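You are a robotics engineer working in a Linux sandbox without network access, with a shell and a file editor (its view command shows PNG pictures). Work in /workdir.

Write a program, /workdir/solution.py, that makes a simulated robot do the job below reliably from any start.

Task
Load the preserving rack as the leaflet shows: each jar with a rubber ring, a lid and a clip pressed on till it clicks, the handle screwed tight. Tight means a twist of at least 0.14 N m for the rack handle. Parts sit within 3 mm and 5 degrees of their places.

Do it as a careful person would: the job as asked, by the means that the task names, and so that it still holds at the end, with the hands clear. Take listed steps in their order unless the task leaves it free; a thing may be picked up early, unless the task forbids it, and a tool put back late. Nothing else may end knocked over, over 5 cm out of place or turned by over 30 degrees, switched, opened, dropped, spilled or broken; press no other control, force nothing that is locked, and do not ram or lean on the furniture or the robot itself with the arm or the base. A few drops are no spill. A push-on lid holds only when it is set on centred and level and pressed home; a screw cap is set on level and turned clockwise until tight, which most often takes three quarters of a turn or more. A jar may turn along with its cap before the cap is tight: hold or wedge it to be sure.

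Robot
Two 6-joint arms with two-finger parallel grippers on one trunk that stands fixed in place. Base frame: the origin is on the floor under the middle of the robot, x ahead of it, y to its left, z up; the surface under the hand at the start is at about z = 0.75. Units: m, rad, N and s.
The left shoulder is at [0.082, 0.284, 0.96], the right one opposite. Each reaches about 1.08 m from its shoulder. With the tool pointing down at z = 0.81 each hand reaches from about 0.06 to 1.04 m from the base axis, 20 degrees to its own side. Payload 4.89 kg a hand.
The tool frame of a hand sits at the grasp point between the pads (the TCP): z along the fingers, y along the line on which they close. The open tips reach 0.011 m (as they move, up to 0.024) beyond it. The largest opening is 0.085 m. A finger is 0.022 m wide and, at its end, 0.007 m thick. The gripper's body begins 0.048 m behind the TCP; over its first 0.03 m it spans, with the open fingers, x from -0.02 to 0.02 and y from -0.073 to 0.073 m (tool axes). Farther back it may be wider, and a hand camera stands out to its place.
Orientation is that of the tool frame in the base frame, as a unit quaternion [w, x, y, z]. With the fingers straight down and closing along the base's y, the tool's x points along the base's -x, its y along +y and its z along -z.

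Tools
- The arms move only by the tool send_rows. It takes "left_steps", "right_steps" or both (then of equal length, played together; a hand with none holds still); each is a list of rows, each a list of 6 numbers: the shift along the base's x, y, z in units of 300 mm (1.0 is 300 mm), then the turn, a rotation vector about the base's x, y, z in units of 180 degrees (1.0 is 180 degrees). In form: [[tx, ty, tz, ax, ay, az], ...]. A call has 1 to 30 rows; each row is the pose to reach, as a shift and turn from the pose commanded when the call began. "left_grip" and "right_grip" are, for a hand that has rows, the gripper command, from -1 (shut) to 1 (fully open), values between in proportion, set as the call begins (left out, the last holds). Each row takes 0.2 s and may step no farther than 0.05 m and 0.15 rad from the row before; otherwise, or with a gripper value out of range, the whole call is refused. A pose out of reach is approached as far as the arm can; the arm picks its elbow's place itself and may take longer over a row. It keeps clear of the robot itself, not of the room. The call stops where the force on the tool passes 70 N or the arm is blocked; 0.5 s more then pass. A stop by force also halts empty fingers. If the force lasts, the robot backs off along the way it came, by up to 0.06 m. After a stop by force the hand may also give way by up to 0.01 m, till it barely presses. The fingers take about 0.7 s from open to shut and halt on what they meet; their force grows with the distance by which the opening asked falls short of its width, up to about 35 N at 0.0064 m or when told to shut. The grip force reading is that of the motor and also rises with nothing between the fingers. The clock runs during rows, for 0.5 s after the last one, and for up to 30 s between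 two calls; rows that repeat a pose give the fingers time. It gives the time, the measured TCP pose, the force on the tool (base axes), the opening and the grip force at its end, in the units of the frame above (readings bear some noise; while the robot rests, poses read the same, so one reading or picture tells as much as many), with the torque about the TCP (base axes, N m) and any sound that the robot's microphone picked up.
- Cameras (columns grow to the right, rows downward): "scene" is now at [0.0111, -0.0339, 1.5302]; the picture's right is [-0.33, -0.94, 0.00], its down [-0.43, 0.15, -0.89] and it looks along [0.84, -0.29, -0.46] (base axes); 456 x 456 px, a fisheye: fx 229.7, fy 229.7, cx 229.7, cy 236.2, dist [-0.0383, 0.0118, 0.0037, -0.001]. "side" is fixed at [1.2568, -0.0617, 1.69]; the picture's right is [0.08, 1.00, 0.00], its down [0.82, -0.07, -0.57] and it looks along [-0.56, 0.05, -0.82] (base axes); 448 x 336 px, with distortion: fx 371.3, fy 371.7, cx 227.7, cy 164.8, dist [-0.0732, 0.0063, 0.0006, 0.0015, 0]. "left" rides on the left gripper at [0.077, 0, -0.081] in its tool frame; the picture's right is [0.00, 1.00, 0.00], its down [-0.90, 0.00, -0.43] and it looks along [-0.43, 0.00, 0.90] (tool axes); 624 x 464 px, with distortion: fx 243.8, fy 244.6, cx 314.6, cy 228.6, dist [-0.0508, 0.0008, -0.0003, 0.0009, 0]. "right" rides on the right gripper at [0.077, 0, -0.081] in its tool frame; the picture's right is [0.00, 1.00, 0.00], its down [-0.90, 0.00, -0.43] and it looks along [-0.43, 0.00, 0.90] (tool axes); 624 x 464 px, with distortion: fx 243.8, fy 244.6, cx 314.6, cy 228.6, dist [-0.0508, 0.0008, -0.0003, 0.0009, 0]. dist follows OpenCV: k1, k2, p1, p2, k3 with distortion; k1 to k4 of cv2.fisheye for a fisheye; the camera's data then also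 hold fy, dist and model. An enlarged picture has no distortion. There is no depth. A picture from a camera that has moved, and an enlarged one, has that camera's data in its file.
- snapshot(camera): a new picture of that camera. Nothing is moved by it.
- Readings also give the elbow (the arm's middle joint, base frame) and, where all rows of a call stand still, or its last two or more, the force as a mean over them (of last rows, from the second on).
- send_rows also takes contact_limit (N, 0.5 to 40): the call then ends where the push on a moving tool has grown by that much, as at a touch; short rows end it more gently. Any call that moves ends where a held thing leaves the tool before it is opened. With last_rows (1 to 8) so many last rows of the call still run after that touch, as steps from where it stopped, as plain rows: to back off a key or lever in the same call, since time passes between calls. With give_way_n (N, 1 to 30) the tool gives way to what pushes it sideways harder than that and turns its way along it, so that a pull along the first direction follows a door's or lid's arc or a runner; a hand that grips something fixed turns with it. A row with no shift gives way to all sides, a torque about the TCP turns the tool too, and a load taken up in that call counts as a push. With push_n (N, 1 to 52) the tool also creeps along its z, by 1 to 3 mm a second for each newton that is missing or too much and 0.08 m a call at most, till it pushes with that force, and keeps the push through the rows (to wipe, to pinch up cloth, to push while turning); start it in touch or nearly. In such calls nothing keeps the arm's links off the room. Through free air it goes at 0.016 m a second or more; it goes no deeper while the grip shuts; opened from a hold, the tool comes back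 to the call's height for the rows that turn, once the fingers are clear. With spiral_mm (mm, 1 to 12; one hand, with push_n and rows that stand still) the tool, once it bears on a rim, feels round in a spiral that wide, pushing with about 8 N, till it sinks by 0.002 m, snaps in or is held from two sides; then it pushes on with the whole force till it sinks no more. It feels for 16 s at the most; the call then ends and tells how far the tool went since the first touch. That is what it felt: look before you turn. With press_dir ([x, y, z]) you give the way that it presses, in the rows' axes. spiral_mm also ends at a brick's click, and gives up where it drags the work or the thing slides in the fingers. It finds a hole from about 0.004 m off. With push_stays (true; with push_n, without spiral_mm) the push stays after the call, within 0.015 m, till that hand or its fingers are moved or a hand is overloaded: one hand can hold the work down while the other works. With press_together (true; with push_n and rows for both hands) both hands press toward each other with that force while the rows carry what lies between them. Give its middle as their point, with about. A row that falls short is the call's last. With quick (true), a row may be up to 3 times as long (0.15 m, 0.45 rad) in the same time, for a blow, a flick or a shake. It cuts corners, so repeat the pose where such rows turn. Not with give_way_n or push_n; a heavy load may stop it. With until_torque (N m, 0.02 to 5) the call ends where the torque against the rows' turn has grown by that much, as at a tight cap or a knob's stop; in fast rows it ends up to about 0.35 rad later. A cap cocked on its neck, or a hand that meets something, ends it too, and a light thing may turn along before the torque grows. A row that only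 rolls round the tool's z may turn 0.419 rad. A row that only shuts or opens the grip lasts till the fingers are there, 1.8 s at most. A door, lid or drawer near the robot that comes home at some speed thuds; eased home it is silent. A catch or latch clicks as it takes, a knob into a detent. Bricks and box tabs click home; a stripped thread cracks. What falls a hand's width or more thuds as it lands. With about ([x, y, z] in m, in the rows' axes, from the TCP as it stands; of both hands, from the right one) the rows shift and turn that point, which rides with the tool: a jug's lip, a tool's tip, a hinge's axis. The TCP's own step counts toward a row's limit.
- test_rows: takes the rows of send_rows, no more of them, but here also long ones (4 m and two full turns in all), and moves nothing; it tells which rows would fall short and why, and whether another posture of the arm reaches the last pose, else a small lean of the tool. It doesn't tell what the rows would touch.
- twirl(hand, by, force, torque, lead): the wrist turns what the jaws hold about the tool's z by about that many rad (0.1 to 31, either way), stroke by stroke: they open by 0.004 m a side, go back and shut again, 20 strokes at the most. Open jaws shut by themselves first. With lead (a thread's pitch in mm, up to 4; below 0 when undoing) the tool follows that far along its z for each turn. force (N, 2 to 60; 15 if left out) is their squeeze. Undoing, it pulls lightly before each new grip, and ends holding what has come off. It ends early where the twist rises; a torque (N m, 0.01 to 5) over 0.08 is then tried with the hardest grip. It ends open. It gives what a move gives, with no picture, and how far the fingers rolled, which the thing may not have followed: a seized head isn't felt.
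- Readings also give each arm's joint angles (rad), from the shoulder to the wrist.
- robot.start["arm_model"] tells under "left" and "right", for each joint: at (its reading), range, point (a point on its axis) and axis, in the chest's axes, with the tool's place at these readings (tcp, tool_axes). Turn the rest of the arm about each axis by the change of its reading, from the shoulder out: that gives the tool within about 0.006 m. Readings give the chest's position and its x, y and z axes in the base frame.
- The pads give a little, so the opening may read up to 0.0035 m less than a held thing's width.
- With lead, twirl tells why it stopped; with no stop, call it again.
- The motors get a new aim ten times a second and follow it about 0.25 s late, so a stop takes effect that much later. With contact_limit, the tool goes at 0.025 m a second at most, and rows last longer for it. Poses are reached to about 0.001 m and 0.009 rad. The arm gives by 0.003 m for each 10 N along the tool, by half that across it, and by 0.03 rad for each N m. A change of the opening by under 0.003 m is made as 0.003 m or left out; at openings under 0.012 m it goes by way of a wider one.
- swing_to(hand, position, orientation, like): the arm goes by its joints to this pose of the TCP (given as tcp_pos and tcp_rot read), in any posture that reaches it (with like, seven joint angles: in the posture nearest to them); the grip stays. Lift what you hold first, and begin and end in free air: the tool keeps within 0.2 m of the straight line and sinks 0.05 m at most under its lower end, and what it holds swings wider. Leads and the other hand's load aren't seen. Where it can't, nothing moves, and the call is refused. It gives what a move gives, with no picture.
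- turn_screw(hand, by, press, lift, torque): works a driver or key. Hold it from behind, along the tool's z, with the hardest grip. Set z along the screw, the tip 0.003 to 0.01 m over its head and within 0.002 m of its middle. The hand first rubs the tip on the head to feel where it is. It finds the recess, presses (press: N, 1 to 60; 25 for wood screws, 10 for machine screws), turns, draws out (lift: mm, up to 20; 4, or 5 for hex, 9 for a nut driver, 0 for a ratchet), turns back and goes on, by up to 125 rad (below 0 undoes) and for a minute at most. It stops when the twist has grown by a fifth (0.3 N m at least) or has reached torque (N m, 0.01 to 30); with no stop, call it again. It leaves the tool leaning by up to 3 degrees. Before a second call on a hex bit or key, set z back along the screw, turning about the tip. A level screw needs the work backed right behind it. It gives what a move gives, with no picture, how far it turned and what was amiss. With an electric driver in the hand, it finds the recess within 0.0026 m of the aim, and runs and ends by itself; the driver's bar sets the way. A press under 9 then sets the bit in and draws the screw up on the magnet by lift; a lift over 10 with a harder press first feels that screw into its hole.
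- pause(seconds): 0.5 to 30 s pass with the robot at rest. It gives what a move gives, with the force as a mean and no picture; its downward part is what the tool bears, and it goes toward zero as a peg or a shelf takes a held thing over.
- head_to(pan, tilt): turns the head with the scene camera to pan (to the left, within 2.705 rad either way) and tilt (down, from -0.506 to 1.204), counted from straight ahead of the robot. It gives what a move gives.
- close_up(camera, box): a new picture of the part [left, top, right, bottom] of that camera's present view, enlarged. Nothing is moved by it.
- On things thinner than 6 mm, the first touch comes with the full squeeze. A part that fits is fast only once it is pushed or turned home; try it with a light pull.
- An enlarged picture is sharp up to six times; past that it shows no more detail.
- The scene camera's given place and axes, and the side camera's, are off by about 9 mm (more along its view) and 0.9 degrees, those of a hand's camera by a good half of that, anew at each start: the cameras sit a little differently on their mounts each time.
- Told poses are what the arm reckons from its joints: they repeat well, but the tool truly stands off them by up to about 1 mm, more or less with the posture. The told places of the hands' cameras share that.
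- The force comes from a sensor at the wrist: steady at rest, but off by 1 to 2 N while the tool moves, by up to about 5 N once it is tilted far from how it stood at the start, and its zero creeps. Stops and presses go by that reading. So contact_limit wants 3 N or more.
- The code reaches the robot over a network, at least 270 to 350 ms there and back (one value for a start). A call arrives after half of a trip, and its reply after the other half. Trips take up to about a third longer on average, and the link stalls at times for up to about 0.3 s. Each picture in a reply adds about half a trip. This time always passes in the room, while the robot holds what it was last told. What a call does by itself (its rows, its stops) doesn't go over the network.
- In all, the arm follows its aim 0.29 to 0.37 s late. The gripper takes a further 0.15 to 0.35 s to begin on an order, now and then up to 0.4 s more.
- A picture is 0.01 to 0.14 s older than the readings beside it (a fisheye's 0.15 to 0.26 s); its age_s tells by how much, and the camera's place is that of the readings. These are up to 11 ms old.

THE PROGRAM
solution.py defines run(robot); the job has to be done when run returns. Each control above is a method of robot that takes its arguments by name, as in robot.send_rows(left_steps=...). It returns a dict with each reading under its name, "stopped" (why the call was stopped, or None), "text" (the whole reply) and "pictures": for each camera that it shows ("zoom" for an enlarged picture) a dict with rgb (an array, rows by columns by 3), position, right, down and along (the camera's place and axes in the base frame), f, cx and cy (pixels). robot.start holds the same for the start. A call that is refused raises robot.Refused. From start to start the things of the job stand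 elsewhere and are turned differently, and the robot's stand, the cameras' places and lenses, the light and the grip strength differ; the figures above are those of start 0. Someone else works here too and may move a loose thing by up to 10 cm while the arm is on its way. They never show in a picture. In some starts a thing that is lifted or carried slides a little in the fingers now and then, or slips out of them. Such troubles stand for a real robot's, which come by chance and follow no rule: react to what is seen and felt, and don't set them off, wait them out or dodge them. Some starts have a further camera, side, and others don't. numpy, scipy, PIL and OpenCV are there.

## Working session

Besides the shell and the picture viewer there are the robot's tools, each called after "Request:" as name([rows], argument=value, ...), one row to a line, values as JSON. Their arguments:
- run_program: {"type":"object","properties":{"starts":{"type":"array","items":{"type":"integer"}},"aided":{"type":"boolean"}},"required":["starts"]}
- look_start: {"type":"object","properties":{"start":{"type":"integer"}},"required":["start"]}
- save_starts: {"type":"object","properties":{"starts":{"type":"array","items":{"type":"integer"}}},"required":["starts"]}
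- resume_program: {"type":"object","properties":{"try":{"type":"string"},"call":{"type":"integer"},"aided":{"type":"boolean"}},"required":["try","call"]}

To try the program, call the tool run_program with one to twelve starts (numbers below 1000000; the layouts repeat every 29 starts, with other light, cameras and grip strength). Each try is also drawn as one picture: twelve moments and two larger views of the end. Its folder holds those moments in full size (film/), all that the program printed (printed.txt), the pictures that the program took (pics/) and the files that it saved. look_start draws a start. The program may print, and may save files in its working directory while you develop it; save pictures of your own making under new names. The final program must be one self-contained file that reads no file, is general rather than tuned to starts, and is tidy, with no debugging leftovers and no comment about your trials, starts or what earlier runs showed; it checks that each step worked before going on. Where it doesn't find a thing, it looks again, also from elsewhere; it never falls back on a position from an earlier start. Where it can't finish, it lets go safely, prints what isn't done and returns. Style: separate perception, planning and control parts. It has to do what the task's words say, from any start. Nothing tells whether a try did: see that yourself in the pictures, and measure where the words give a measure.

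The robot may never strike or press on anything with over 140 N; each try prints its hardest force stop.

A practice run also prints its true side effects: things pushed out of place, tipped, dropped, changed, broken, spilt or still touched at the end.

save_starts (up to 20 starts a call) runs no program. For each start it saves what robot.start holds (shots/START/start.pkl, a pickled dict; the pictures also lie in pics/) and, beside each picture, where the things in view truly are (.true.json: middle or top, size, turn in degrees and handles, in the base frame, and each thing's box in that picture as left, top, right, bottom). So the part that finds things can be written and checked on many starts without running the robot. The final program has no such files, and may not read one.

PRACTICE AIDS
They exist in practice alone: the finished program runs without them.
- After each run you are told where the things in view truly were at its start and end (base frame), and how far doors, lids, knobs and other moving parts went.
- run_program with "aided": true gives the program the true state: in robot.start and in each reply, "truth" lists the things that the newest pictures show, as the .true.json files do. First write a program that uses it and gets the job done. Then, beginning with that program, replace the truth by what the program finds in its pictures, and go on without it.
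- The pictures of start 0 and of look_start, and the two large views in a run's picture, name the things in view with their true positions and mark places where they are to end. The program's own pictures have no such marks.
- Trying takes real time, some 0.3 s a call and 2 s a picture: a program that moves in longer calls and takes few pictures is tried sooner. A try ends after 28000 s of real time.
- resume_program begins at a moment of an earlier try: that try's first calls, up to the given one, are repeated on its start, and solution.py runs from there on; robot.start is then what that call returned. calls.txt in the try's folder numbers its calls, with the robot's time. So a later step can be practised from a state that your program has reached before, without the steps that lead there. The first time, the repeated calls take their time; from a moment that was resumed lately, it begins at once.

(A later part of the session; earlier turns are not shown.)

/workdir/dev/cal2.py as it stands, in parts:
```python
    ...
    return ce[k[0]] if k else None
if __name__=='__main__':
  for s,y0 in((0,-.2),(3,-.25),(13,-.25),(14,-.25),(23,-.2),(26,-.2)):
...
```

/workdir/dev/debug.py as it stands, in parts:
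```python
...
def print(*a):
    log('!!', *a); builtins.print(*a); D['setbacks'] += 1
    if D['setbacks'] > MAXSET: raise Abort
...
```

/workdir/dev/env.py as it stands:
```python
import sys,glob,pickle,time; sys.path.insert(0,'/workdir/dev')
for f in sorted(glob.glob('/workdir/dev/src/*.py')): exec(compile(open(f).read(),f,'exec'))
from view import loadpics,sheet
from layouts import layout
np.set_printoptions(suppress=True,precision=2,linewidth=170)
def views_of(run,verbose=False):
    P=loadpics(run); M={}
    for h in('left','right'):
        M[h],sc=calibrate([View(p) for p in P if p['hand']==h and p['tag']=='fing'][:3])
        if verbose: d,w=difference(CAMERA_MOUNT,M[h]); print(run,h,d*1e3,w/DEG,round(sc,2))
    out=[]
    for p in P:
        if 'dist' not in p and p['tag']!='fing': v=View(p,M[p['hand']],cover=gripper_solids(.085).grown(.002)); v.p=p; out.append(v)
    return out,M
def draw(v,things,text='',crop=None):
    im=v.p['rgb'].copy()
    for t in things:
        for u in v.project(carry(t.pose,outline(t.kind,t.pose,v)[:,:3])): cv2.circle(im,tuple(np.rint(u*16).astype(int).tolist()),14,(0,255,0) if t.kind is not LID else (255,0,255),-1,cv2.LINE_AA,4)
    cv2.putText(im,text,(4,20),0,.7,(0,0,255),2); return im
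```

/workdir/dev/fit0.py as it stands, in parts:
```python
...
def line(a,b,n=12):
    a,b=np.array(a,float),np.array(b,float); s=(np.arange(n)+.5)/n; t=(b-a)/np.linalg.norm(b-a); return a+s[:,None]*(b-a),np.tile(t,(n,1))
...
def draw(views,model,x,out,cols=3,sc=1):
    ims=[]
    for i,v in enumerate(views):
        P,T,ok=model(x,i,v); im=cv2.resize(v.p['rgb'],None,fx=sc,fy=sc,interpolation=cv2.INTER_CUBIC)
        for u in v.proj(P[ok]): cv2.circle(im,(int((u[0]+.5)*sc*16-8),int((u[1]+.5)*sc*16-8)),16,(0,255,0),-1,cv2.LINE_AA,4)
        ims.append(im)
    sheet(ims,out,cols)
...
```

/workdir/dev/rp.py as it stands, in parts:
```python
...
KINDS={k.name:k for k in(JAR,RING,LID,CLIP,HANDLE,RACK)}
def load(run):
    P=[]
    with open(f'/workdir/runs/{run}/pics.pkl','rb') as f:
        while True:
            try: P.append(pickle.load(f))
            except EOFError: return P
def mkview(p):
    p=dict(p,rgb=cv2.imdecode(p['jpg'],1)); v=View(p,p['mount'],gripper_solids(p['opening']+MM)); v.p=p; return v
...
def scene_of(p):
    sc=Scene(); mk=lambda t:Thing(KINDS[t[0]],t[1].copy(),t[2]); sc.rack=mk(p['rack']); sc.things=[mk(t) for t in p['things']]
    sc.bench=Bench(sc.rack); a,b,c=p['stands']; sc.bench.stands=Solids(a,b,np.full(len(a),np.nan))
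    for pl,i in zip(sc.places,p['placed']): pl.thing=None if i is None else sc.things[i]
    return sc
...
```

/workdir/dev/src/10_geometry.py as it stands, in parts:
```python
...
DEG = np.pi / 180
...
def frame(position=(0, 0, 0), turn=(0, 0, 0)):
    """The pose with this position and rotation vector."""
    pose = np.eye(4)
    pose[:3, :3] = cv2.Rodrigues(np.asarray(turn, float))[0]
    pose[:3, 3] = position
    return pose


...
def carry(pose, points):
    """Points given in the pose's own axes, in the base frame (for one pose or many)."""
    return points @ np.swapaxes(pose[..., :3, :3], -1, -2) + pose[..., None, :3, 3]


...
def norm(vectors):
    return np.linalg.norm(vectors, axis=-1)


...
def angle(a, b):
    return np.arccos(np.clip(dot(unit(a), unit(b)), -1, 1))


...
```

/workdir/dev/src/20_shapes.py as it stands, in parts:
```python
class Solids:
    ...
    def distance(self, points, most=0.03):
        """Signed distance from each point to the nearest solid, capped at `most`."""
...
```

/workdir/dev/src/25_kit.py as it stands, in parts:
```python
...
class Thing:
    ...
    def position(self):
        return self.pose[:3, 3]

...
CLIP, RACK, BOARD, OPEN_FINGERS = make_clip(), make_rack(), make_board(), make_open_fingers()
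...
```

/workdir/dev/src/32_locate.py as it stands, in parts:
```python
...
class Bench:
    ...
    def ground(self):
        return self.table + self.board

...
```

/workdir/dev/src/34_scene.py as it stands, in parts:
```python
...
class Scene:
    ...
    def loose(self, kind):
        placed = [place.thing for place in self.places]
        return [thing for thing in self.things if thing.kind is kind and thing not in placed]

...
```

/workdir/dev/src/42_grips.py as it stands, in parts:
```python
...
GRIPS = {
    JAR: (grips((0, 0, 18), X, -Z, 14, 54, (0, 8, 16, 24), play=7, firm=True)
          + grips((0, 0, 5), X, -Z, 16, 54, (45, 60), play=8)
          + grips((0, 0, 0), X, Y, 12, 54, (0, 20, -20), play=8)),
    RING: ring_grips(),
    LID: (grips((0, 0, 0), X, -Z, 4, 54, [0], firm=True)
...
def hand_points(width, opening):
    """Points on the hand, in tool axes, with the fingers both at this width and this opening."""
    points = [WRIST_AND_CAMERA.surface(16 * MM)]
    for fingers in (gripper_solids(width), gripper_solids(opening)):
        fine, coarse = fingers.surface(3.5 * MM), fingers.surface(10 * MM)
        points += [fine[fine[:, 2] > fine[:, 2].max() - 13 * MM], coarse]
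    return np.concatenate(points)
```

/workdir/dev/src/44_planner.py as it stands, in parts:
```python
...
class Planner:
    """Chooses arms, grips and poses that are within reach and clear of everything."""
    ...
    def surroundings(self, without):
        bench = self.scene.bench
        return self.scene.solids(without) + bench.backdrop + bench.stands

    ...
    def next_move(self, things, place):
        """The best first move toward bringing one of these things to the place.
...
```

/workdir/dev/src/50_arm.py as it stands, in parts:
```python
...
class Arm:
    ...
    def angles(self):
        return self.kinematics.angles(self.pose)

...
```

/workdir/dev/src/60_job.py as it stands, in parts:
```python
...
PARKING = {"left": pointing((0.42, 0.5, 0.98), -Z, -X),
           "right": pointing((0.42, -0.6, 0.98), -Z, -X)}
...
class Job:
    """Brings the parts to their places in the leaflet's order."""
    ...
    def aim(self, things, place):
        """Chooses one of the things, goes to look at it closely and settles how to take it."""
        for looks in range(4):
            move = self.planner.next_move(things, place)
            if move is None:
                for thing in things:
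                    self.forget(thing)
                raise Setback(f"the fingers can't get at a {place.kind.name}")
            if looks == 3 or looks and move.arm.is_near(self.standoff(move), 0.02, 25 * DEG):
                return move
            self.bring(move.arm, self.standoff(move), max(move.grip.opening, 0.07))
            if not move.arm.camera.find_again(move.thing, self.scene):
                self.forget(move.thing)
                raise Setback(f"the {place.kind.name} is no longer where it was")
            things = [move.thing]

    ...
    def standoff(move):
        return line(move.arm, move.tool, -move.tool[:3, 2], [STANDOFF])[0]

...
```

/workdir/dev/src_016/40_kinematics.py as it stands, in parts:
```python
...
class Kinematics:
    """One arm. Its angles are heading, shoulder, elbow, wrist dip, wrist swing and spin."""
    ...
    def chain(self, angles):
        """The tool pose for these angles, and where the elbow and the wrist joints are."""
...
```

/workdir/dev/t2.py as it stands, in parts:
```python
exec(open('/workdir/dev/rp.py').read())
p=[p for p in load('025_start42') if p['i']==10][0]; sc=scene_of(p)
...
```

```bash
cd /workdir/dev; export OMP_NUM_THREADS=1; cat > t3.py <<'EOF'
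exec(open('/workdir/dev/rp.py').read())
class A:
    def __init__(s,side,pose=None):
        s.side=side; s.kinematics=Kinematics((.06,.42*(1 if side=='left' else -1),.96)); s.pose=PARKING[side] if pose is None else pose; s.thing=None; s.angles=s.kinematics.angles(s.pose); s.opening=.07
    def held_points(s): return np.zeros((0,3))
def tz(T): return f"({T[0,3]*1e3:.1f},{T[1,3]*1e3:.1f},{T[2,3]*1e3:.1f}) t{angle(T[:3,2],-Z)/DEG:.0f} z{T[:3,2]} x{T[:3,0]}"
def setup(run,i):
    p=[p for p in load(run) if p['i']==i][0]; sc=scene_of(p)
    if p.get('origin') is not None: sc.bench.origin=p['origin']
    arms=[A(h,p['tcp'] if p['hand']==h else None) for h in('left','right')]; return p,sc,Planner(sc,arms)
if __name__=='__main__':
  for run,i in(('028_start66',105),('028_start79',93)):
    p,sc,pl=setup(run,i); place=[q for q in sc.places if q.ready][0]
    m=pl.next_move(sc.loose(place.kind),place); print(m.arm.side,GRIPS[place.kind].index(m.grip),tz(m.tool),m.cost); so=Job.standoff(m); print(' standoff',tz(so))
    ob=pl.surroundings([m.thing]); pts=hand_points(m.grip.width,m.grip.opening)
    for d in np.arange(0,.09,.02):
        h=carry(m.tool@frame(-d*Z),pts); dd=ob.distance(h,.1); print('  ',d,dd.min(),pts[dd.argmin()],h[dd.argmin()], sc.bench.ground.distance(h,.1).min())
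    print('  joints',m.arm.kinematics.chain(m.arm.kinematics.angles(so))[1], m.arm.kinematics.angles(so))
EOF
python3 t3.py; ls ../runs/028_start66/film | head -20
```

```text
right 9 (952.1,85.3,786.7) t51 z[ 0.21  0.75 -0.63] x[0.4  0.52 0.75] 9.255053111835565
 standoff (935.2,25.5,837.1) t51 z[ 0.21  0.75 -0.63] x[0.4  0.52 0.75]
   0.0 0.0035739790406557823 [ 0.02  0.07 -0.05] [1.01 0.03 0.82] 0.001716426757587837
   0.02 0.0059509705428115334 [-0.04 -0.01 -0.17] [ 0.89 -0.07  0.88] 0.010936523987028183
   0.04 -0.001432649344926852 [-0.05 -0.01 -0.12] [ 0.89 -0.06  0.85] 0.022859134407535314
   0.06 -0.005707621948523084 [-0.05 -0.01 -0.11] [ 0.89 -0.07  0.85] 0.034928567313451536
   0.08 -0.0036602108431952034 [-0.05 -0.02 -0.11] [ 0.88 -0.08  0.87] 0.04752586017861164
  joints [[ 0.46 -0.36  1.09]
 [ 0.82 -0.3   0.94]
 [ 0.8  -0.17  0.94]
 [ 0.88 -0.16  0.99]] [ 0.16  1.25  0.71 -0.48  0.78  2.45]
right 22 (659.1,59.4,778.5) t41 z[-0.59  0.28 -0.75] x[ 0.76 -0.11 -0.64] 15.162449350486746
 standoff (706.6,36.8,838.8) t41 z[-0.59  0.28 -0.75] x[ 0.76 -0.11 -0.64]
   0.0 0.023123134842870856 [ 0.1   0.02 -0.12] [ 0.8  -0.    0.81] 0.0014423138590242135
   0.02 0.011147311344599672 [ 0.1   0.02 -0.12] [ 0.82 -0.01  0.82] 0.01551713426904725
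   0.04 0.0002626484899993925 [ 0.1   0.02 -0.12] [ 0.83 -0.01  0.84] 0.02211691058858871
   0.06 -0.0053802362952616815 [ 0.1   0.02 -0.12] [ 0.84 -0.02  0.85] 0.03468436668758994
   0.08 -0.0011073757503416385 [ 0.1   0.02 -0.11] [ 0.84 -0.02  0.86] 0.04976505096377852
  joints [[ 0.44 -0.3   1.11]
 [ 0.81 -0.18  1.07]
 [ 0.77 -0.06  1.07]
 [ 0.85 -0.03  1.02]] [ 0.31  1.2   0.47  0.57  0.46 -2.76]
00_0s.png
01_53s.png
02_84s.png
03_146s.png
04_213s.png
05_306s.png
06_383s.png
07_554s.png
08_787s.png
09_1031s.png
10_1144s.png
11_1320s.png
```

```bash
cd /workdir/dev; awk '/calib/{f=1} f' ../runs/028_start84/log.txt | awk '/MOVE ring 1/{exit} {print}' | grep -v "^ *\(ring\|lid\|clip\|handle\)" | sed 's/stopped in row.*as was asked.*/TOUCH/' | cut -c1-200
```

```text
   2.2 calib left True d[2.7 2.5 4.9] r0.3
   7.8 calib right True d[-1.1 -0.8 -3.5] r0.3
  14.2 survey p15 cpu29 ((-0.29, 0.08), False) 
          jar (660.0,-123.2,804.0) t0 s0.77 
          jar (680.3,-181.6,813.2) t17 s0.52 
  50.2 survey p18 cpu9 ((-1.0, -0.25), False) 
  68.3 survey p24 cpu16 ((0.04, 1.0), False) 
          jar (755.0,133.8,804.0) t0 s0.78 
          jar (835.1,133.7,804.0) t0 s0.73 
  90.6   again p25 True jar (755.0,135.0,804.0) t0 s0.59 d[0.1 1.2 0. ] r0.0 err[ 0. -0. -0.] tt0
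  90.6 MOVE jar 1 #32 wall347 left grip 3 (754.5,134.1,829.7) t8 y-120 to place c0.1
  98.0   feel (754.5,134.1,829.7) t8 y-120 short -0.2 0.6N off [ 0.4 -0.2]
 101.6   hold True 53.1
 118.6     # 40 send_rows  WARY [912.3 116.3 857. ] F [0.8, 0.6, -1.5] w 0.0531 TOUCH
 122.4     # 42 send_rows  WARY [912.2 109.7 860. ] F [-0.4, 0.1, -1.8] w 0.0531 TOUCH
 124.1 !! jar 1: the left arm was stopped on its way
 131.0   watch p26 d[-2.7 -2.1  0. ] r0.7
 150.6   held p27 True s0.59 d[-0.1 -0.2  0.8] r0.6 err[-1.   0.6  0.9] tt1
 155.2     # 54 send_rows   [539.4 179.4 818.4] F [1.1, 0.5, -1.5] w 0.0531 TOUCH
 155.2   feel (539.2,179.7,817.3) t8 y180 short 1.1 0.9N off [ 0.2 -0.3]
 160.5   again p28 True jar (540.8,179.8,792.0) t0 s0.70 d[ 0.6 -0.  -1.1] r90.0 err[-0.2 -0.2 -0. ] tt0
 160.5 MOVE jar 1 #58 wall437 left grip 3 (539.7,179.8,817.7) t8 y179 to place c-0.3
 167.5   feel (539.7,179.8,817.7) t8 y179 short -0.6 0.4N off [-0.6  0.1]
 171.1   hold True 53.1
 195.2   held p29 True s0.70 d[-0.6  0.2  1. ] r0.8 err[-0.2  0.4  0.6] tt0
 195.2   mark p30 True d[0.7 0.1 0. ] r0.1 
 201.2     # 69 send_rows   [874.2  11.9 834.2] F [-0.1, -0.2, -0.6] w 0.0531 TOUCH
 201.2   feel (873.8,11.8,833.2) t8 y180 short 1.0 1.8N off [0.4 0.1]
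 206.5   seated p31 s0.58 d[1.4 0.1 0. ] t0.0 err[ 0.5  0.2 -0. ] tt0
 217.3   again p32 True jar (660.6,-123.4,804.0) t0 s0.71 d[ 4.3 -0.2  0. ] r0.7 err[ 0.6 -1.4 -0. ] tt0
 217.3 MOVE jar 2 #76 wall511 right grip 0 (660.6,-123.4,828.4) t0 y-76 to place c-0.6
 225.1   feel (660.6,-123.4,828.4) t0 y-76 short 0.2 0.5N off [-0.4  0.1]
 228.8   hold True 54.0
 250.3   held p33 True s0.71 d[-0.4 -0.5  0.9] r0.8 err[ 0.9 -1.8  0.2] tt0
 250.3   mark p34 True d[ 1.6 -1.1  0. ] r0.1 
 255.9     # 88 send_rows   [874.7 -80.  834.1] F [-0.1, 0.8, -1.8] w 0.054 TOUCH
 255.9   feel (875.2,-80.6,833.1) t0 y-75 short 1.0 0.7N off [-0.5  0.6]
 261.2   seated p35 s0.75 d[-0.7  0.8  0. ] t0.0 err[ 1.2 -1.6 -0. ] tt0
 272.0   again p36 True jar (834.8,134.8,804.0) t0 s0.66 d[0.3 3.3 0. ] r0.7 err[-0.2 -0.2 -0. ] tt0
 272.0 MOVE jar 3 #95 wall574 left grip 0 (834.8,134.8,828.4) t0 y179 to place c-0.5
 279.7   feel (834.8,134.8,828.4) t0 y179 short -0.5 1.8N off [ 0.  -0.4]
 283.1   hold True 54.0
 291.5   held p37 True s0.66 d[-0.7 -0.3  0.8] r0.7 err[-0.7  0.4  0.7] tt1
 291.5   mark p38 True d[-1.5  1.   0. ] r0.2 
 297.1     # 105 send_rows   [783.9  13.3 833.1] F [0.4, -0.5, -1.3] w 0.054 TOUCH
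 297.1   feel (783.5,13.3,832.3) t0 y179 short 0.8 1.3N off [0.4 0. ]
 302.2   seated p39 s0.71 d[ 1.5 -0.   0. ] t0.0 err[ 0.4 -0.5 -0. ] tt0
 307.0   again p40 False jar (675.8,-181.9,813.2) t17 s0.52 d[0. 0. 0.] r0.0 err[-197.2 -102.9    4.2] tt0
 307.0 !! jar 4: the jar is no longer where it was
 313.9   watch p41 d[0. 0. 0.] r0.0
 324.3 survey p46 cpu15 ((-1, 1), True)
 345.2   seated p48 None
 345.2 survey p49 cpu21 ((-0.29, 0.08), True) 
          jar (676.6,-184.4,811.9) t22 s0.60
 369.9   again p50 False jar (676.6,-184.4,811.9) t22 s0.60 d[0. 0. 0.] r0.0 err[-196.4 -105.4    2.9] tt0
 369.9 !! jar 4: the jar is no longer where it was
 378.7   watch p51 d[0. 0. 0.] r0.0
 382.1 survey p56 cpu15 ((-1, 1), True)
 403.2   seated p58 None
 403.2 survey p61 cpu24 ((-0.29, 0.08), True)
 432.6 survey p63 cpu1 ((-1.0, -0.25), True)
 442.1 survey p66 cpu15 ((0.04, 1.0), True)
 442.1 !! jar 4: no jar is in sight
 463.5   watch p67 d[0. 0. 0.] r0.0
 474.3 survey p71 cpu36 ((-0.29, 0.08), True)
 515.0 survey p75 cpu3 ((-1.0, -0.25), True)
 527.6 survey p80 cpu10 ((0.04, 1.0), True)
 527.6 !! jar 4: no jar is in sight
 545.4   watch p81 d[0. 0. 0.] r0.0
 556.4   seated p83 None
 556.4 survey p86 cpu27 ((-0.29, 0.08), True)
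 588.5 survey p87 cpu0 ((-1.0, -0.25), True)
 597.6 survey p89 cpu6 ((0.04, 1.0), True) 
          jar (844.0,35.1,877.2) t23 s0.39
 607.6   again p90 False jar (844.0,35.1,877.2) t23 s0.39 d[0. 0. 0.] r0.0 err[-32.   23.1  68.2] tt0
 607.6 !! jar 4: the jar is no longer where it was
 619.9   watch p91 d[0. 0. 0.] r0.0
 622.5 survey p94 cpu33 ((-1, 1), True) 
          jar (946.6,-12.7,788.9) t90 s0.41
 622.5 !! jar 4: the fingers can't get at a jar
 660.2   watch p95 d[0. 0. 0.] r0.0
 672.6 survey p97 cpu18 ((-1, 1), True) 
          jar (947.8,-14.1,789.0) t90 s0.54
 672.6 !! jar 4: the fingers can't get at a jar
 695.3   watch p98 d[0. 0. 0.] r0.0
 698.2 survey p101 cpu22 ((-1, 1), True)
 726.1   seated p103 None
 726.1 survey p104 cpu21 ((-0.29, 0.08), True) 
          jar (678.0,-182.9,811.2) t19 s0.60
 760.6   again p105 False jar (678.0,-182.9,811.2) t19 s0.60 d[0. 0. 0.] r0.0 err[-195.  -103.9    2.2] tt0
 760.6 !! jar 4: the jar is no longer where it was
 768.1   watch p106 d[0. 0. 0.] r0.0
 778.5 survey p111 cpu13 ((-1, 1), True)
 798.1   seated p113 None
 798.1 survey p114 cpu23 ((-0.29, 0.08), True) 
          jar (679.1,-183.5,811.4) t20 s0.61
 828.3   again p115 False jar (679.1,-183.5,811.4) t20 s0.61 d[0. 0. 0.] r0.0 err[-193.9 -104.5    2.4] tt0
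 828.3 !! jar 4: the jar is no longer where it was
 835.1   watch p116 d[0. 0. 0.] r0.0
 838.6 survey p122 cpu18 ((-1, 1), True) 
 863.2   seated p124 None
 863.2 survey p127 cpu27 ((-0.29, 0.08), True)
 895.8 survey p128 cpu1 ((-1.0, -0.25), True)
 904.6 survey p132 cpu15 ((0.04, 1.0), True)
 928.3   again p133 True ring (674.4,-200.1,770.5) t0 s0.89 d[-1.3  1.9  0. ] r0.0 err[-0.6 -0.1  0.5] tt0
```

```bash
cd /workdir/dev; export OMP_NUM_THREADS=1; cat pics.py; cat > t4.py <<'EOF'
exec(open('/workdir/dev/rp.py').read())
P={p['i']:p for p in load('028_start84')}
ims=[]
for i,j in((8,25),(9,25),(49,50),(104,105),(94,95),(97,98)):
    v=mkview(P[i]); T=[Thing(KINDS[t[0]],t[1],t[2]) for t in P[j]['things'] if t[0]=='jar' and (angle(t[1][:3,2],Z)>.1)]
    print(i,P[i]['tag'],P[i]['limits'],[(t.position,t.score) for t in T])
    ims.append(draw(v,T,str(i)))
H=max(i.shape[0] for i in ims); W=max(i.shape[1] for i in ims); ims=[cv2.resize(i,(624,464)) for i in ims]
cv2.imwrite('a.png',np.vstack([np.hstack(ims[:3]),np.hstack(ims[3:])])[...,::-1])
EOF
python3 t4.py
```

```text
import sys; sys.path.insert(0,'/workdir/dev'); exec(open('/workdir/dev/rp.py').read())
P={p['i']:p for p in load(sys.argv[1])}; ims=[]
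for i in map(int,sys.argv[2:]):
    p=P[i]; im=cv2.imdecode(p['jpg'],1); im=cv2.resize(im,(624,464)); cv2.putText(im,f"{i} {p['tag']}",(4,20),0,.7,(0,0,255),2); ims.append(im)
if len(ims)%2: ims.append(ims[0]*0)
cv2.imwrite('/workdir/dev/a.png',cv2.cvtColor(np.vstack([np.hstack(ims[k:k+2]) for k in range(0,len(ims),2)]),cv2.COLOR_RGB2BGR))
8 survey [np.float64(225.95133106623456), np.float64(140.6396047680562), np.float64(334.75305966470927), np.float64(221.5434542387169)] [(array([ 0.68, -0.18,  0.81]), np.float64(0.5229575122563027))]
9 survey [np.float64(248.21416680690885), np.float64(173.5512145184315), np.float64(352.21416680690885), np.float64(250.8845478517648)] [(array([ 0.68, -0.18,  0.81]), np.float64(0.5229575122563027))]
49 seated [np.float64(250.8775547546768), np.float64(173.44253937755494), np.float64(354.8775547546768), np.float64(250.77587271088825)] [(array([ 0.68, -0.18,  0.81]), np.float64(0.5962607753555558))]
104 seated [np.float64(251.03602756980467), np.float64(170.37869380191918), np.float64(355.0360275698047), np.float64(247.7120271352525)] [(array([ 0.68, -0.18,  0.81]), np.float64(0.6004246935706776))]
94 survey [np.float64(222.2437107087953), np.float64(168.6033898992241), np.float64(344.66655738901363), np.float64(259.63576307169416)] []
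97 survey [np.float64(142.69751522383643), np.float64(0.0), np.float64(362.60769185636303), np.float64(163.52295185495566)] []
```

View /workdir/dev/a.png

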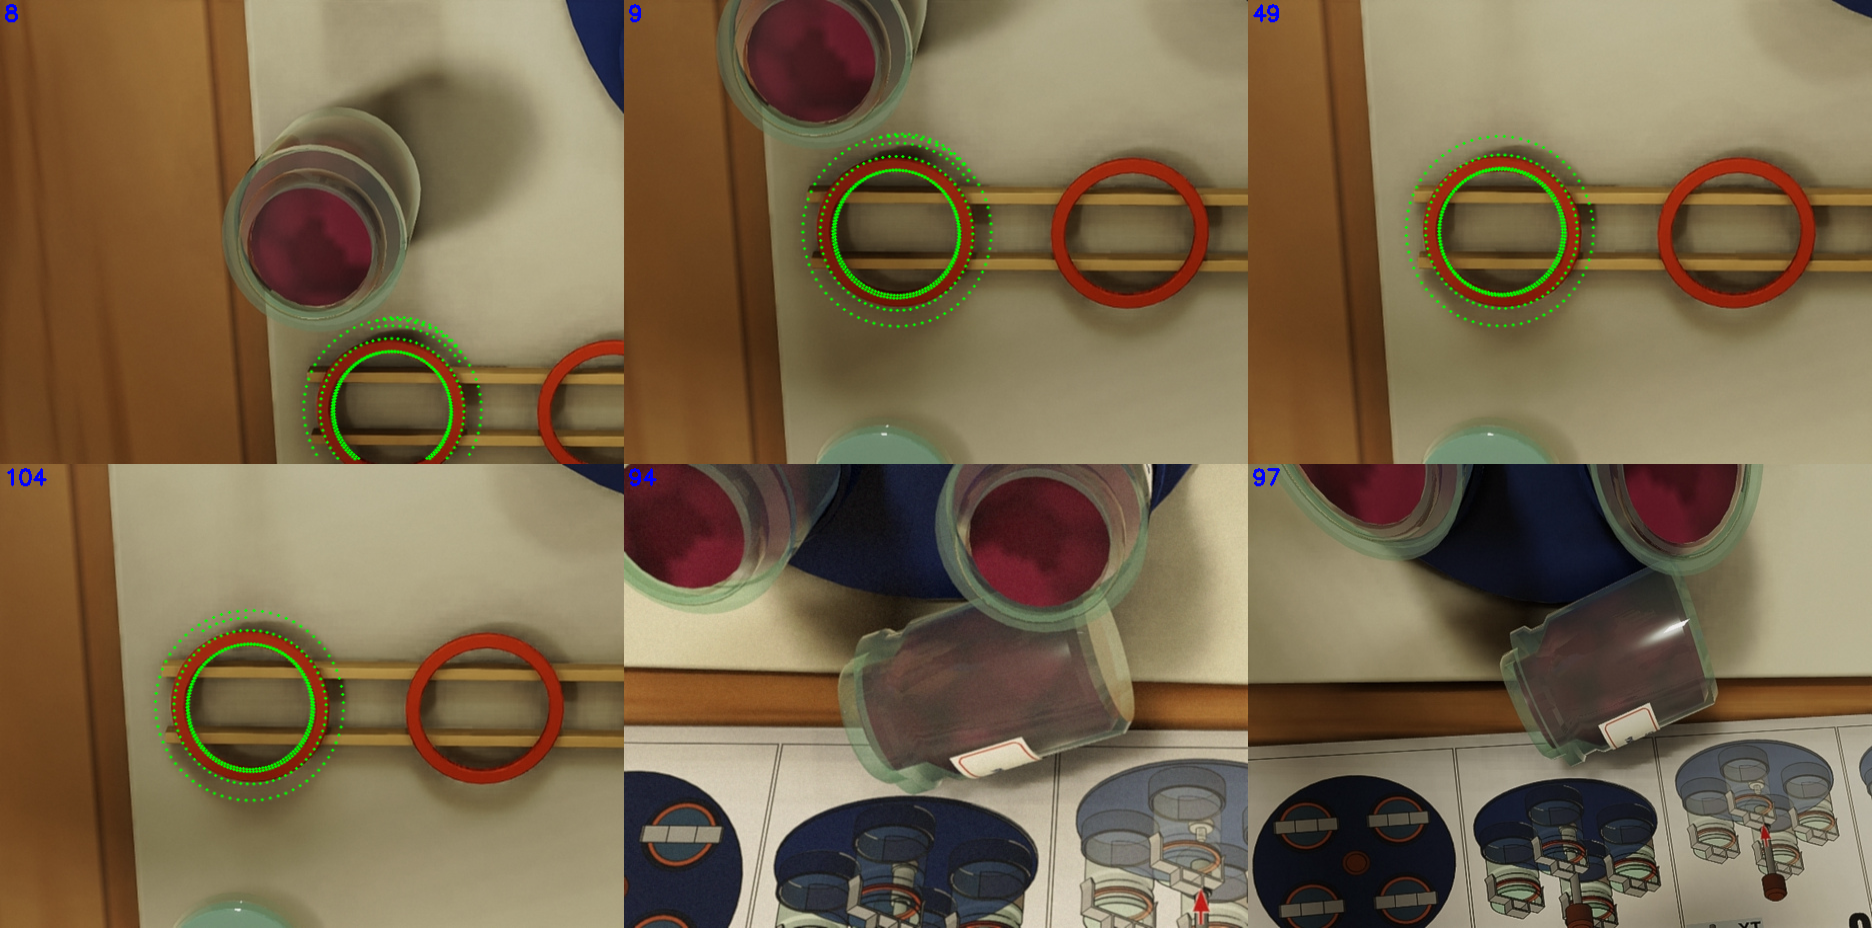

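```bash
cd /workdir/dev; F='s/stopped in row.*as was asked.*/TOUCH/'; for r in 63 69; do echo == $r; grep -B7 -A4 '!!' ../runs/028_start$r/log.txt | sed "$F" | cut -c1-170; done; echo == 73;  grep -B16 -A12 '!! ring' ../runs/028_start73/log.txt | sed "$F" | cut -c1-170
```

```text
== 63
1089.2 survey p102 cpu4 ((0.04, 1.0), True) 
          clip (803.6,187.8,769.0) t90 s0.54
1106.9   again p103 True clip (803.8,187.3,769.0) t90 s0.58 d[ 0.1 -0.5  0. ] r0.0 err[-0.2  0.3 -0. ] tt90
1106.9 MOVE clip 4 #401 wall1733 left grip 21 (803.5,178.5,784.8) t45 y88 to aside(560.0,40.0,757.0) t90 c12.9
1111.0     # 403 send_rows   [802.3 127.7 836.5] F [1.9, -1.2, 0.5] w 0.0712 TOUCH
1112.3     # 404 send_rows   [801.6 127.9 836.5] F [0.8, 0.2, 3.1] w 0.0712 TOUCH
1112.3   feel (803.5,178.5,784.8) t45 y88 short 72.4 3.5N off [ -1.9 -50.6]
1113.7 !! clip 4: the fingers met something on the way to the clip
1122.1   watch p104 d[0. 0. 0.] r0.0
1129.7   again p105 True clip (803.8,187.8,769.0) t90 s0.60 d[0.1 0.5 0. ] r0.0 err[-0.2  0.8 -0. ] tt90
1129.7 MOVE clip 4 #411 wall1765 left grip 16 (803.2,167.8,787.8) t0 y-92 to aside(560.0,40.0,757.0) t90 c16.1
1137.3   feel (803.2,167.8,787.8) t0 y-92 short 0.1 0.1N off [0.2 0.6]
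--
1156.0   held p106 True s0.60 d[ 0.9  0.  -0.7] r1.1 err[ 1.2 -0.5 -0.7] tt90
1160.9     # 421 send_rows   [539.7  39.4 776.2] F [0.6, -0.1, 0.5] w 0.0221 TOUCH
1160.9   feel (540.0,39.7,777.1) t1 y-180 short -0.9 0.5N off [-0.3 -0.3]
1168.1   again p107 True clip (557.3,39.7,757.0) t90 s0.65 d[-2.3 -0.1  1.1] r179.8 err[-0.7 -0.3 -0. ] tt90
1168.1 MOVE clip 4 #425 wall1813 left grip 12 (526.9,39.5,778.0) t30 y-180 to aside(560.0,40.0,757.0) t90 c10.6
1176.2   feel (526.9,39.5,778.0) t30 y-180 short 0.4 0.4N off [0.2 0.3]
1179.0   hold False 0.0
1183.1 !! clip 4: the fingers did not get hold of the clip
1190.0   watch p108 d[0. 0. 0.] r0.0
1195.8   again p109 False clip (557.3,39.7,757.0) t90 s0.65 d[0. 0. 0.] r0.0 err[-23.7  89.7  -0. ] tt90
1195.8 !! clip 4: the clip is no longer where it was
1203.6   watch p110 d[0. 0. 0.] r0.0
1208.1 survey p112 cpu13 ((-1, 1), True) 
          clip (580.2,-49.8,757.0) t90 s0.61
1224.7   again p113 True clip (580.7,-50.3,757.0) t90 s0.62 d[ 0.4 -0.4  0. ] r0.2 err[-0.3 -0.3 -0. ] tt90
--
1408.8     # 521 send_rows 4  [877.6 -30.9 912.2] F [1.3, -2.8, 3.6] w 0.0281
1412.8   SPIRAL True #524 moved [ 1.4  2.8 -7. ]
1414.1     # 525 send_rows   [877.4 -31.2 912.2] F [4.1, 2.2, -1.2] w 0.0281 TOUCH
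1414.1   feel (876.0,-32.8,912.2) t3 y-180 short -0.0 5.2N off [1.4 1.6]
1471.2     # 526 twirl   [880.7 -29.1 909.2] F [0.2, 0.4, -0.3] w 0.0413 fingers rolled: 13.998 fingers rolled: 13.998
1535.3     # 527 twirl   [877.4 -30.6 905.3] F [0.4, -0.2, -0.9] w 0.0415 fingers rolled: 10.769 stopped: the twist at the wrist rose to the torque asked for fingers roll
1539.4   seated p126 s0.63 d[-2.1  0.   0. ] t0.0 
1545.8 !! The rack is loaded.
== 69
 758.9     # 263 send_rows   [ 836.9 -129.6  868.5] F [-1.7, 0.7, 0.5] w 0.0536 TOUCH
 758.9   feel (836.8,-129.0,868.8) t3 y133 short -0.3 1.5N off [ 0.1 -0.6]
 764.7   seated p79 s0.86 d[-0.1 -0.3  0. ] t0.0 err[-0.1  0.6  0.5] tt0
 775.4   again p80 True clip (796.5,200.4,769.0) t90 s0.58 d[-0.9  0.3  0. ] r0.1 err[-0.5 -0.6  0. ] tt90
 775.4 MOVE clip 1 #270 wall1240 left grip 12 (773.8,220.5,790.0) t30 y139 to aside(520.0,40.0,757.0) t90 c12.0
 783.8   feel (773.8,220.5,790.0) t30 y139 short 0.6 0.4N off [-0.8  0.7]
 787.0   hold False 0.0
 791.1 !! clip 1: the fingers did not get hold of the clip
 797.8   watch p81 d[0. 0. 0.] r0.0
 804.0   again p82 False clip (796.5,200.4,769.0) t90 s0.58 d[0. 0. 0.] r0.0 err[58.5 29.4  0. ] tt90
 804.0 !! clip 1: the clip is no longer where it was
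 811.6   watch p83 d[0. 0. 0.] r0.0
 816.0 survey p85 cpu34 ((-1, 1), True) 
          clip (737.5,170.4,769.0) t90 s0.59
 852.5   again p86 True clip (738.5,170.2,769.0) t90 s0.59 d[ 1.  -0.2  0. ] r0.1 err[ 0.5 -0.8  0. ] tt90
--
1475.4     # 526 send_rows 4  [880.5 -80.1 912. ] F [-1.7, -4.6, 3.4] w 0.028
1480.9   SPIRAL True #530 moved [ 1.3  0.5 -7.3]
1482.4     # 531 send_rows   [880.4 -80.1 912. ] F [0.9, 0.4, -0.9] w 0.028 TOUCH
1482.4   feel (879.6,-80.8,912.4) t1 y180 short -0.4 1.1N off [0.8 0.7]
1538.8     # 532 twirl   [881.9 -79.5 910.1] F [0.5, 0.6, -1.0] w 0.0416 fingers rolled: 13.998 fingers rolled: 13.998
1599.9     # 533 twirl   [880.6 -80.3 908.5] F [0.3, 0.9, -0.7] w 0.0412 fingers rolled: 10.699 stopped: the twist at the wrist rose to the torque asked for fingers rolle
1604.4   seated p118 s0.63 d[0.6 0.4 0. ] t0.0 
1610.7 !! The rack is loaded.
== 73
 397.4   mark p52 True d[-0.2  1.   0. ] r0.0 err[-0.4  0.9  0. ] tt0
 399.9   held p53 True s0.87 d[-0.1 -0.4  0.3] r0.8 err[-0.3  0.2 -0.4] tt4
 399.9   mark p54 True d[ 0. -0.  0.] r0.0 err[-0.4  0.9  0. ] tt0
 404.0     # 143 send_rows   [905.8 -47.2 875. ] F [-0.3, 0.0, 1.7] w 0.0068 TOUCH
 405.3     # 144 send_rows   [905.6 -47.3 875. ] F [0.0, 0.5, 1.4] w 0.0068 TOUCH
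 405.3   feel (905.9,-47.5,863.2) t4 y121 short 11.8 1.1N off [-0.3  0.2]
 407.9   held p55 True s0.87 d[-0. -0.  0.] r1.3 err[-0.4  0.6 -0.1] tt4
 407.9   mark p56 True d[ 0.1 -0.1  0. ] r0.0 err[-0.2  0.8  0. ] tt0
 412.0     # 150 send_rows   [906.1 -47.6 875.1] F [0.2, 0.6, 0.6] w 0.0068 TOUCH
 413.3     # 151 send_rows   [906.  -47.5 875. ] F [-0.2, -0.1, 2.0] w 0.0068 TOUCH
 414.7   feel (906.3,-48.0,863.3) t4 y122 short 11.8 1.3N off [-0.2  0.4]
 417.4   held p57 True s0.87 d[-0.2  0.2 -0.2] r0.4 err[ 0.1  0.2 -0.5] tt4
 417.4   mark p58 True d[-0.4  0.1  0. ] r0.0 err[-0.6  1.   0. ] tt0
 421.3     # 158 send_rows   [907.  -47.6 875.2] F [-0.9, 0.0, 1.7] w 0.0068 TOUCH
 422.7     # 159 send_rows   [906.1 -48.1 875.5] F [0.1, 0.4, 0.3] w 0.0068 TOUCH
 422.7   feel (906.2,-48.1,863.4) t4 y123 short 12.1 0.4N off [-0.1 -0. ]
 424.1 !! ring 1: the ring does not go down
 431.2   watch p59 d[0. 0. 0.] r0.0
 464.6 survey p61 cpu0 ((-1, 1), True) 
          ring (546.1,106.1,751.5) t0 s0.79
 475.4   again p62 True ring (804.0,-249.9,770.5) t0 s0.88 d[ 1.  -0.4  0. ] r0.0 
 480.8   again p63 True ring (804.5,-249.6,769.7) t1 s0.87 d[ 0.5  0.3 -0.8] r0.7 
 480.8 MOVE ring 1 #180 wall873 right grip 1 (804.7,-272.6,792.8) t1 y180 to place c4.1
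 488.6     # 182 send_rows   [ 804.7 -272.3  793.3] F [0.1, 0.3, 0.7] w 0.0148 TOUCH
 488.6   feel (804.7,-272.6,792.8) t1 y180 short 0.5 0.4N off [0.  0.3]
 492.6   feel (804.7,-279.6,792.8) t1 y180 short -3.9 0.4N off [-0.8  0.5]
 495.5   hold True 6.8
 523.7   held p64 True s0.87 d[-0.1  1.3  2.6] r1.3 
 523.7   mark p65 True d[-0.1  0.1  0. ] r0.0 
```

```bash
cd /workdir/dev; F='s/stopped in row.*as was asked.*/TOUCH/'; for r in 81; do echo == $r; grep -B9 -A7 '!!' ../runs/028_start$r/log.txt | sed "$F" | cut -c1-170; done
```

```text
== 81
 507.8     # 187 send_rows   [ 835.8 -175.6  794.2] F [0.3, -1.0, 0.4] w 0.0144 TOUCH
 507.8   feel (835.8,-176.6,793.5) t0 y180 short 0.7 0.5N off [0. 1.]
 511.9   feel (835.8,-169.6,793.5) t0 y180 short -4.1 1.2N off [ 0.3 -0. ]
 514.9   hold True 6.8
 526.3   held p61 True s0.89 d[ 0.9 -0.   1.3] r1.9 err[0.6 0.1 1. ] tt0
 526.3   mark p62 True d[ 0.3 -1.   0. ] r0.0 err[ 1.2 -0.5  0. ] tt0
 530.6     # 199 send_rows   [785.8 -52.9 876.6] F [0.0, -0.6, 2.1] w 0.0068 TOUCH
 532.0   feel (785.8,-53.5,870.4) t2 y179 short 6.2 1.4N off [0.1 0.6]
 538.3   seated p63 s0.73 d[-1.   1.6  2.5] t0.3 err[0.3 0.  3. ] tt0
 538.3 !! ring 4: it does not sit well
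 542.7   watch p64 d[0. 0. 0.] r0.0
 542.7 SETTLE ring 4 #207 (785.3,-75.0,846.0) t0
 550.9   feel (786.2,-76.5,854.4) t0 y-150 short 0.3 0.6N off [0.3 0.4]
 555.9   squeezed
 558.2   seated p65 s0.72 d[0.1 1.2 0. ] t0.0 err[0.4 0.7 0.5] tt0
 558.2   settled ring 4
 565.4   again p66 True lid (606.0,4.0,763.0) t14 s0.87 d[ 0.5 -1.1  0.7] r3.7 err[ 1. -0. -0.] tt14
--
 791.4   held p83 True s0.65 d[ 0.4 -0.3  0.5] r1.1 err[1.3 0.9 0.5] tt1
 791.4   mark p84 True d[-2.6  0.4  0. ] r0.0 err[-1.9  1.6  2.3] tt0
 797.2     # 306 send_rows   [861.1  17.2 890.6] F [-1.5, -1.8, 0.4] w 0.022 TOUCH
 797.2   feel (861.0,17.5,891.3) t26 y180 short -0.7 1.8N off [ 0.1 -0.3]
 799.6     # 307 send_rows 15  [861.4  17.  890.3] F [-3.2, 0.1, 14.5] w 0.022
 801.9     # 308 send_rows 24  [861.2  17.  889.7] F [-1.9, -1.2, 23.5] w 0.022
 804.3     # 309 send_rows 32  [861.7  16.8 884.2] F [-2.4, -0.8, 29.7] w 0.022
 806.6     # 310 send_rows 41  [861.8  16.6 883.8] F [-4.2, 0.9, 40.6] w 0.022
 809.0     # 311 send_rows 50  [861.6  16.7 883.6] F [-6.3, 1.9, 49.3] w 0.022
 816.2 !! clip 1: it did not click
 820.7   watch p85 d[0. 0. 0.] r0.0
 843.5   held p86 True s0.65 d[-0.7 -0.2  6. ] r3.0 err[ 1.2  0.1 -0.3] tt2
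 845.4   held p87 True s0.65 d[-0.9  0.2 -0.2] r1.0 err[-0.1  0.2 -0. ] tt1
 850.2     # 329 send_rows   [487.8   4.3 802.2] F [-0.9, -1.0, -0.4] w 0.022 TOUCH
 850.2   feel (487.5,4.5,801.6) t29 y164 short 0.6 1.6N off [ 0.3 -0.2]
 863.9   seated p88 s0.80 d[ 0.8 -1.1  1.7] t0.7 err[0.4 0.5 2.2] tt0
 866.3   seated p89 s0.81 d[0.4 0.6 0. ] t0.0 err[0.1 1.1 0.5] tt0
 869.7   seated p90 s0.69 d[-0.1  0.8  1.6] t5.5 err[-1.1  1.9  2.1] tt0
 869.7 !! lid 3: it does not sit well
 872.9   seated p91 s0.73 d[-0.8  0.3  0.7] t1.2 err[0.2 0.3 1.2] tt0
 872.9 SETTLE lid 3 #340 (784.9,16.9,853.1) t6
 880.9   feel (785.0,16.1,854.4) t0 y-165 short 0.5 1.4N off [0.5 0.3]
 885.7   squeezed
 888.1   seated p92 s0.77 d[ 0.6 -0.   0. ] t0.0 err[0.6 0.1 0.5] tt0
 888.1   settled lid 3
 898.5   again p93 True clip (500.7,0.2,770.4) t0 s0.53 d[ 0.4  0.4 -0.5] r179.2 err[0.7 0.2 0.4] tt0
--
 935.7     # 362 send_rows   [874.1  17.3 889.1] F [-0.1, -0.1, 1.0] w 0.022 TOUCH
 935.7   feel (873.9,17.9,886.4) t6 y180 short 2.7 1.7N off [ 0.2 -0.6]
 938.2     # 363 send_rows 15  [874.1  17.3 888. ] F [-0.1, 0.6, 14.5] w 0.022
 940.5     # 364 send_rows 24  [873.9  17.7 887.3] F [-1.2, 1.7, 24.1] w 0.022 heard: snap
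 953.4   again p96 True clip (939.6,263.3,769.0) t90 s0.52 d[-0.3  0.5  0. ] r0.7 err[0.6 1.3 0. ] tt90
 953.4 MOVE clip 2 #372 wall1551 left grip 12 (915.3,245.2,790.0) t30 y-143 to aside(500.0,0.0,757.0) t90 c11.0
 959.2     # 374 send_rows   [897.4 231.3 828.3] F [-2.0, -0.5, 1.8] w 0.032 TOUCH
 962.0     # 376 send_rows   [898.3 232.9 828.3] F [-0.8, -0.4, -0.2] w 0.032 TOUCH
 962.0   feel (915.3,245.2,790.0) t30 y-143 short 43.6 0.9N off [-17.  -12.3]
 963.7 !! clip 2: the fingers met something on the way to the clip
 969.7   watch p97 d[0. 0. 0.] r0.0
 976.5   again p98 True clip (807.8,279.2,769.0) t90 s0.62 d[-0.8 -0.7  0. ] r0.0 err[-0.2  0.2  0. ] tt90
 976.5 MOVE clip 2 #382 wall1582 left grip 12 (814.4,308.8,790.0) t30 y78 to aside(500.0,0.0,757.0) t90 c10.9
 984.6   feel (814.4,308.8,790.0) t30 y78 short 0.1 0.7N off [-0.2  0. ]
 987.7   hold True 22.0
1003.3   held p99 True s0.62 d[ 1.1  0.7 -1.5] r2.1 err[ 1.6  1.5 -2.2] tt1
1008.3     # 393 send_rows   [482.  -10.2 801. ] F [-2.9, -0.9, -0.3] w 0.022 TOUCH
--
1068.7   feel (873.9,-76.0,886.4) t6 y-180 short 1.5 2.1N off [ 0.6 -0.3]
1071.1     # 414 send_rows 15  [874.8 -76.1 887.7] F [-0.1, -2.6, 14.4] w 0.022
1073.5     # 415 send_rows 24  [874.9 -76.3 887.5] F [-0.9, -1.7, 24.1] w 0.022
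1075.8     # 416 send_rows 32  [874.9 -76.1 886.4] F [-5.9, -4.0, 30.9] w 0.022 heard: snap
1095.6   again p103 True clip (939.3,263.0,769.0) t90 s0.51 d[-0.3 -0.2  0. ] r0.0 err[0.3 1.  0. ] tt90
1095.6 MOVE clip 3 #425 wall1770 left grip 12 (914.9,245.0,790.0) t30 y-143 to aside(500.0,0.0,757.0) t90 c10.7
1101.5     # 427 send_rows   [896.7 232.4 828.3] F [-1.7, -0.7, 0.4] w 0.032 TOUCH
1102.9     # 428 send_rows   [897.7 232.  828.2] F [-1.2, -0.6, 1.2] w 0.032 TOUCH
1106.9   feel (914.9,245.0,790.0) t30 y-143 short 44.4 1.5N off [-17.3 -14. ]
1108.7 !! clip 3: the fingers met something on the way to the clip
1114.6   watch p104 d[0. 0. 0.] r0.0
1119.8   again p105 True clip (939.5,263.1,769.0) t90 s0.54 d[0.2 0.1 0. ] r0.2 err[0.5 1.1 0. ] tt90
1119.8 MOVE clip 3 #437 wall1805 left grip 22 (935.9,260.5,785.5) t30 y-144 to aside(500.0,0.0,757.0) t90 c11.0
1126.5     # 439 send_rows   [927.6 252.9 807.2] F [-1.3, -0.4, -0.4] w 0.0713 TOUCH
1129.4   feel (935.9,260.5,785.5) t30 y-144 short -0.1 0.6N off [-0.9 -0.3]
1132.9   hold True 62.6
1155.7   held p106 True s0.54 d[-0.1 -0.3  0.4] r1.0 err[ 0.5  0.4 -0.1] tt0
--
1309.9   feel (905.8,163.3,787.7) t2 y-91 short 0.1 0.9N off [-0.1 -0.2]
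1313.0   hold True 22.0
1337.6   held p122 True s0.60 d[ 2.6  0.  -0.5] r3.3 err[ 2.2  0.4 -1.6] tt92
1342.7     # 499 send_rows   [479.    0.2 776.7] F [-0.3, 0.0, 0.8] w 0.022 TOUCH
1342.7   feel (478.3,0.5,777.7) t3 y179 short -1.0 1.4N off [ 0.7 -0.3]
1349.9   again p123 True clip (497.4,-0.4,757.0) t90 s0.64 d[-3.2  0.1  1.1] r180.0 err[-0.6  0.6  0. ] tt90
1349.9 MOVE clip 4 #503 wall2123 left grip 12 (467.1,-0.0,778.0) t30 y179 to aside(500.0,0.0,757.0) t90 c10.6
1357.3   feel (467.1,-0.0,778.0) t30 y179 short 1.0 0.5N off [ 0.2 -0.3]
1360.4   hold False 0.0
1364.7 !! clip 4: the fingers did not get hold of the clip
1371.6   watch p124 d[0. 0. 0.] r0.0
1377.5   again p125 False clip (497.4,-0.4,757.0) t90 s0.64 d[0. 0. 0.] r0.0 err[-71.6  -5.4   0. ] tt90
1377.5 !! clip 4: the clip is no longer where it was
1385.4   watch p126 d[0. 0. 0.] r0.0
1396.7 survey p128 cpu17 ((-1, 1), True) 
          clip (569.5,4.6,757.0) t90 s0.73
1418.0   again p129 True clip (569.1,4.8,757.0) t90 s0.63 d[-0.4  0.2  0. ] r0.1 err[ 0.1 -0.2  0. ] tt90
1418.0 MOVE clip 4 #523 wall2195 right grip 12 (538.8,6.7,778.0) t30 y176 to aside(500.0,-20.0,757.0) t90 c11.4
1426.2   feel (538.8,6.7,778.0) t30 y176 short 0.0 1.1N off [0.3 0. ]
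1429.3   hold True 22.0
--
1574.3     # 587 send_rows 3  [832.7 -30.1 919.6] F [-0.9, -3.8, 1.8] w 0.0281
1576.2     # 588 send_rows 3  [831.6 -27.9 915.7] F [1.3, -4.6, 0.3] w 0.0281
1582.8     # 592 send_rows 4  [831.2 -29.5 912.6] F [-1.7, -7.7, 3.4] w 0.0281
1585.5   SPIRAL True #594 moved [ 0.7  0.4 -7.5]
1587.2     # 595 send_rows   [831.1 -29.6 912.6] F [1.6, -3.0, -0.2] w 0.0281 TOUCH
1587.2   feel (830.4,-30.4,911.8) t1 y180 short 0.8 1.5N off [0.7 0.8]
1643.6     # 596 twirl   [830.8 -29.2 910.7] F [-0.4, -2.4, -0.4] w 0.0418 fingers rolled: 13.998 fingers rolled: 13.998
1705.0     # 597 twirl   [830.2 -29.8 909.5] F [0.4, -2.8, 0.2] w 0.041 fingers rolled: 10.681 stopped: the twist at the wrist rose to the torque asked for fingers rolled
1709.1   seated p137 s0.62 d[0.4 0.7 0. ] t0.0 
1715.3 !! The rack is loaded.
```

```bash
cd /workdir/dev; export OMP_NUM_THREADS=1; cat > t5.py <<'EOF'
exec(open('/workdir/dev/t3.py').read().split("if __name__")[0])
for run,i,xy in(('028_start81',96,(.939,.263)),('028_start63',103,(.803,.187))):
    p,sc,pl=setup(run,i); place=[q for q in sc.places if q.ready][0]
    th=min(sc.loose(CLIP),key=lambda t:norm(t.position[:2]-xy)); print([(t.position,t.tilt) for t in sc.loose(CLIP)])
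    m=pl.next_move([th],place); print(m.arm.side,GRIPS[place.kind].index(m.grip),tz(m.tool),m.cost); so=Job.standoff(m); print(' standoff',tz(so))
    ob=pl.surroundings([m.thing]); pts=hand_points(m.grip.width,m.grip.opening)
    for d in np.arange(0,.09,.02):
        T=line(m.arm,m.tool,-m.tool[:3,2],[d])[0]; h=carry(T,pts); dd=ob.distance(h,.1); J=m.arm.kinematics.chain(m.arm.kinematics.angles(T))[1]
        print('  ',d,round(dd.min(),4),pts[dd.argmin()]*1e3,h[dd.argmin()]*1e3,'joints',ob.distance(J,.3)*1e3, m.arm.kinematics.angles(T))
EOF
python3 t5.py; python3 pics.py 028_start81 96 97
```

```text
[(array([0.94, 0.26, 0.77]), np.float64(1.5707963267948966)), (array([0.81, 0.28, 0.77]), np.float64(1.5707963267948966))]
left 12 (915.3,244.9,790.0) t30 z[ 0.4   0.29 -0.87] x[-0.7  -0.51 -0.5 ] 10.953886182290058
 standoff (883.0,221.5,859.3) t30 z[ 0.4   0.29 -0.87] x[-0.7  -0.51 -0.5 ]
   0.0 0.0381 [ 18.    44.   -16.43] [870.24 266.61 795.23] joints [300.   190.58 185.78 194.45] [-0.15  1.03  1.12 -0.39  0.36 -0.7 ]
   0.02 0.045 [ 18.    44.   -16.43] [862.15 260.74 812.55] joints [300.   208.46 194.67 203.31] [-0.15  1.    1.14 -0.39  0.36 -0.71]
   0.04 0.0552 [11.   29.   11.57] [879.1  254.5  809.13] joints [300.   226.63 205.09 213.17] [-0.16  0.96  1.17 -0.39  0.36 -0.72]
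   0.06 0.061 [11.   23.   23.57] [879.38 247.29 816.05] joints [300.   245.02 216.81 224.35] [-0.17  0.92  1.19 -0.38  0.37 -0.73]
   0.08 0.0697 [11.   23.   23.57] [871.28 241.42 833.38] joints [300.   263.46 228.58 236.64] [-0.18  0.89  1.21 -0.38  0.37 -0.74]
[(array([0.8 , 0.19, 0.77]), np.float64(1.5707963267948966))]
left 21 (803.3,179.1,784.8) t45 z[ 0.02  0.71 -0.71] x[0.02 0.71 0.71] 12.886071244608509
 standoff (801.6,122.6,841.3) t45 z[ 0.02  0.71 -0.71] x[0.02 0.71 0.71]
   0.0 0.0104 [ -32.36   23.51 -152.86] [822.7   47.45 869.96] joints [300.   188.38 107.14  86.71] [-0.35  1.12  0.88  0.3   0.74  1.13]
   0.02 0.0035 [ -55.   17. -121.] [815.95  40.03 845.57] joints [300.   190.07 114.6   96.28] [-0.37  1.12  0.83  0.32  0.73  1.11]
   0.04 -0.0003 [ -55.   17. -108.] [815.8   35.08 850.52] joints [300.   193.85 124.81 105.31] [-0.38  1.12  0.78  0.33  0.73  1.09]
   0.06 -0.0025 [-55.  17. -95.] [815.64  30.14 855.47] joints [300.   197.4  137.14 116.77] [-0.4   1.13  0.72  0.34  0.72  1.07]
   0.08 0.0024 [-55.  17. -82.] [815.49  25.19 860.42] joints [300.   201.05 151.04 130.01] [-0.41  1.14  0.65  0.36  0.72  1.05]
```

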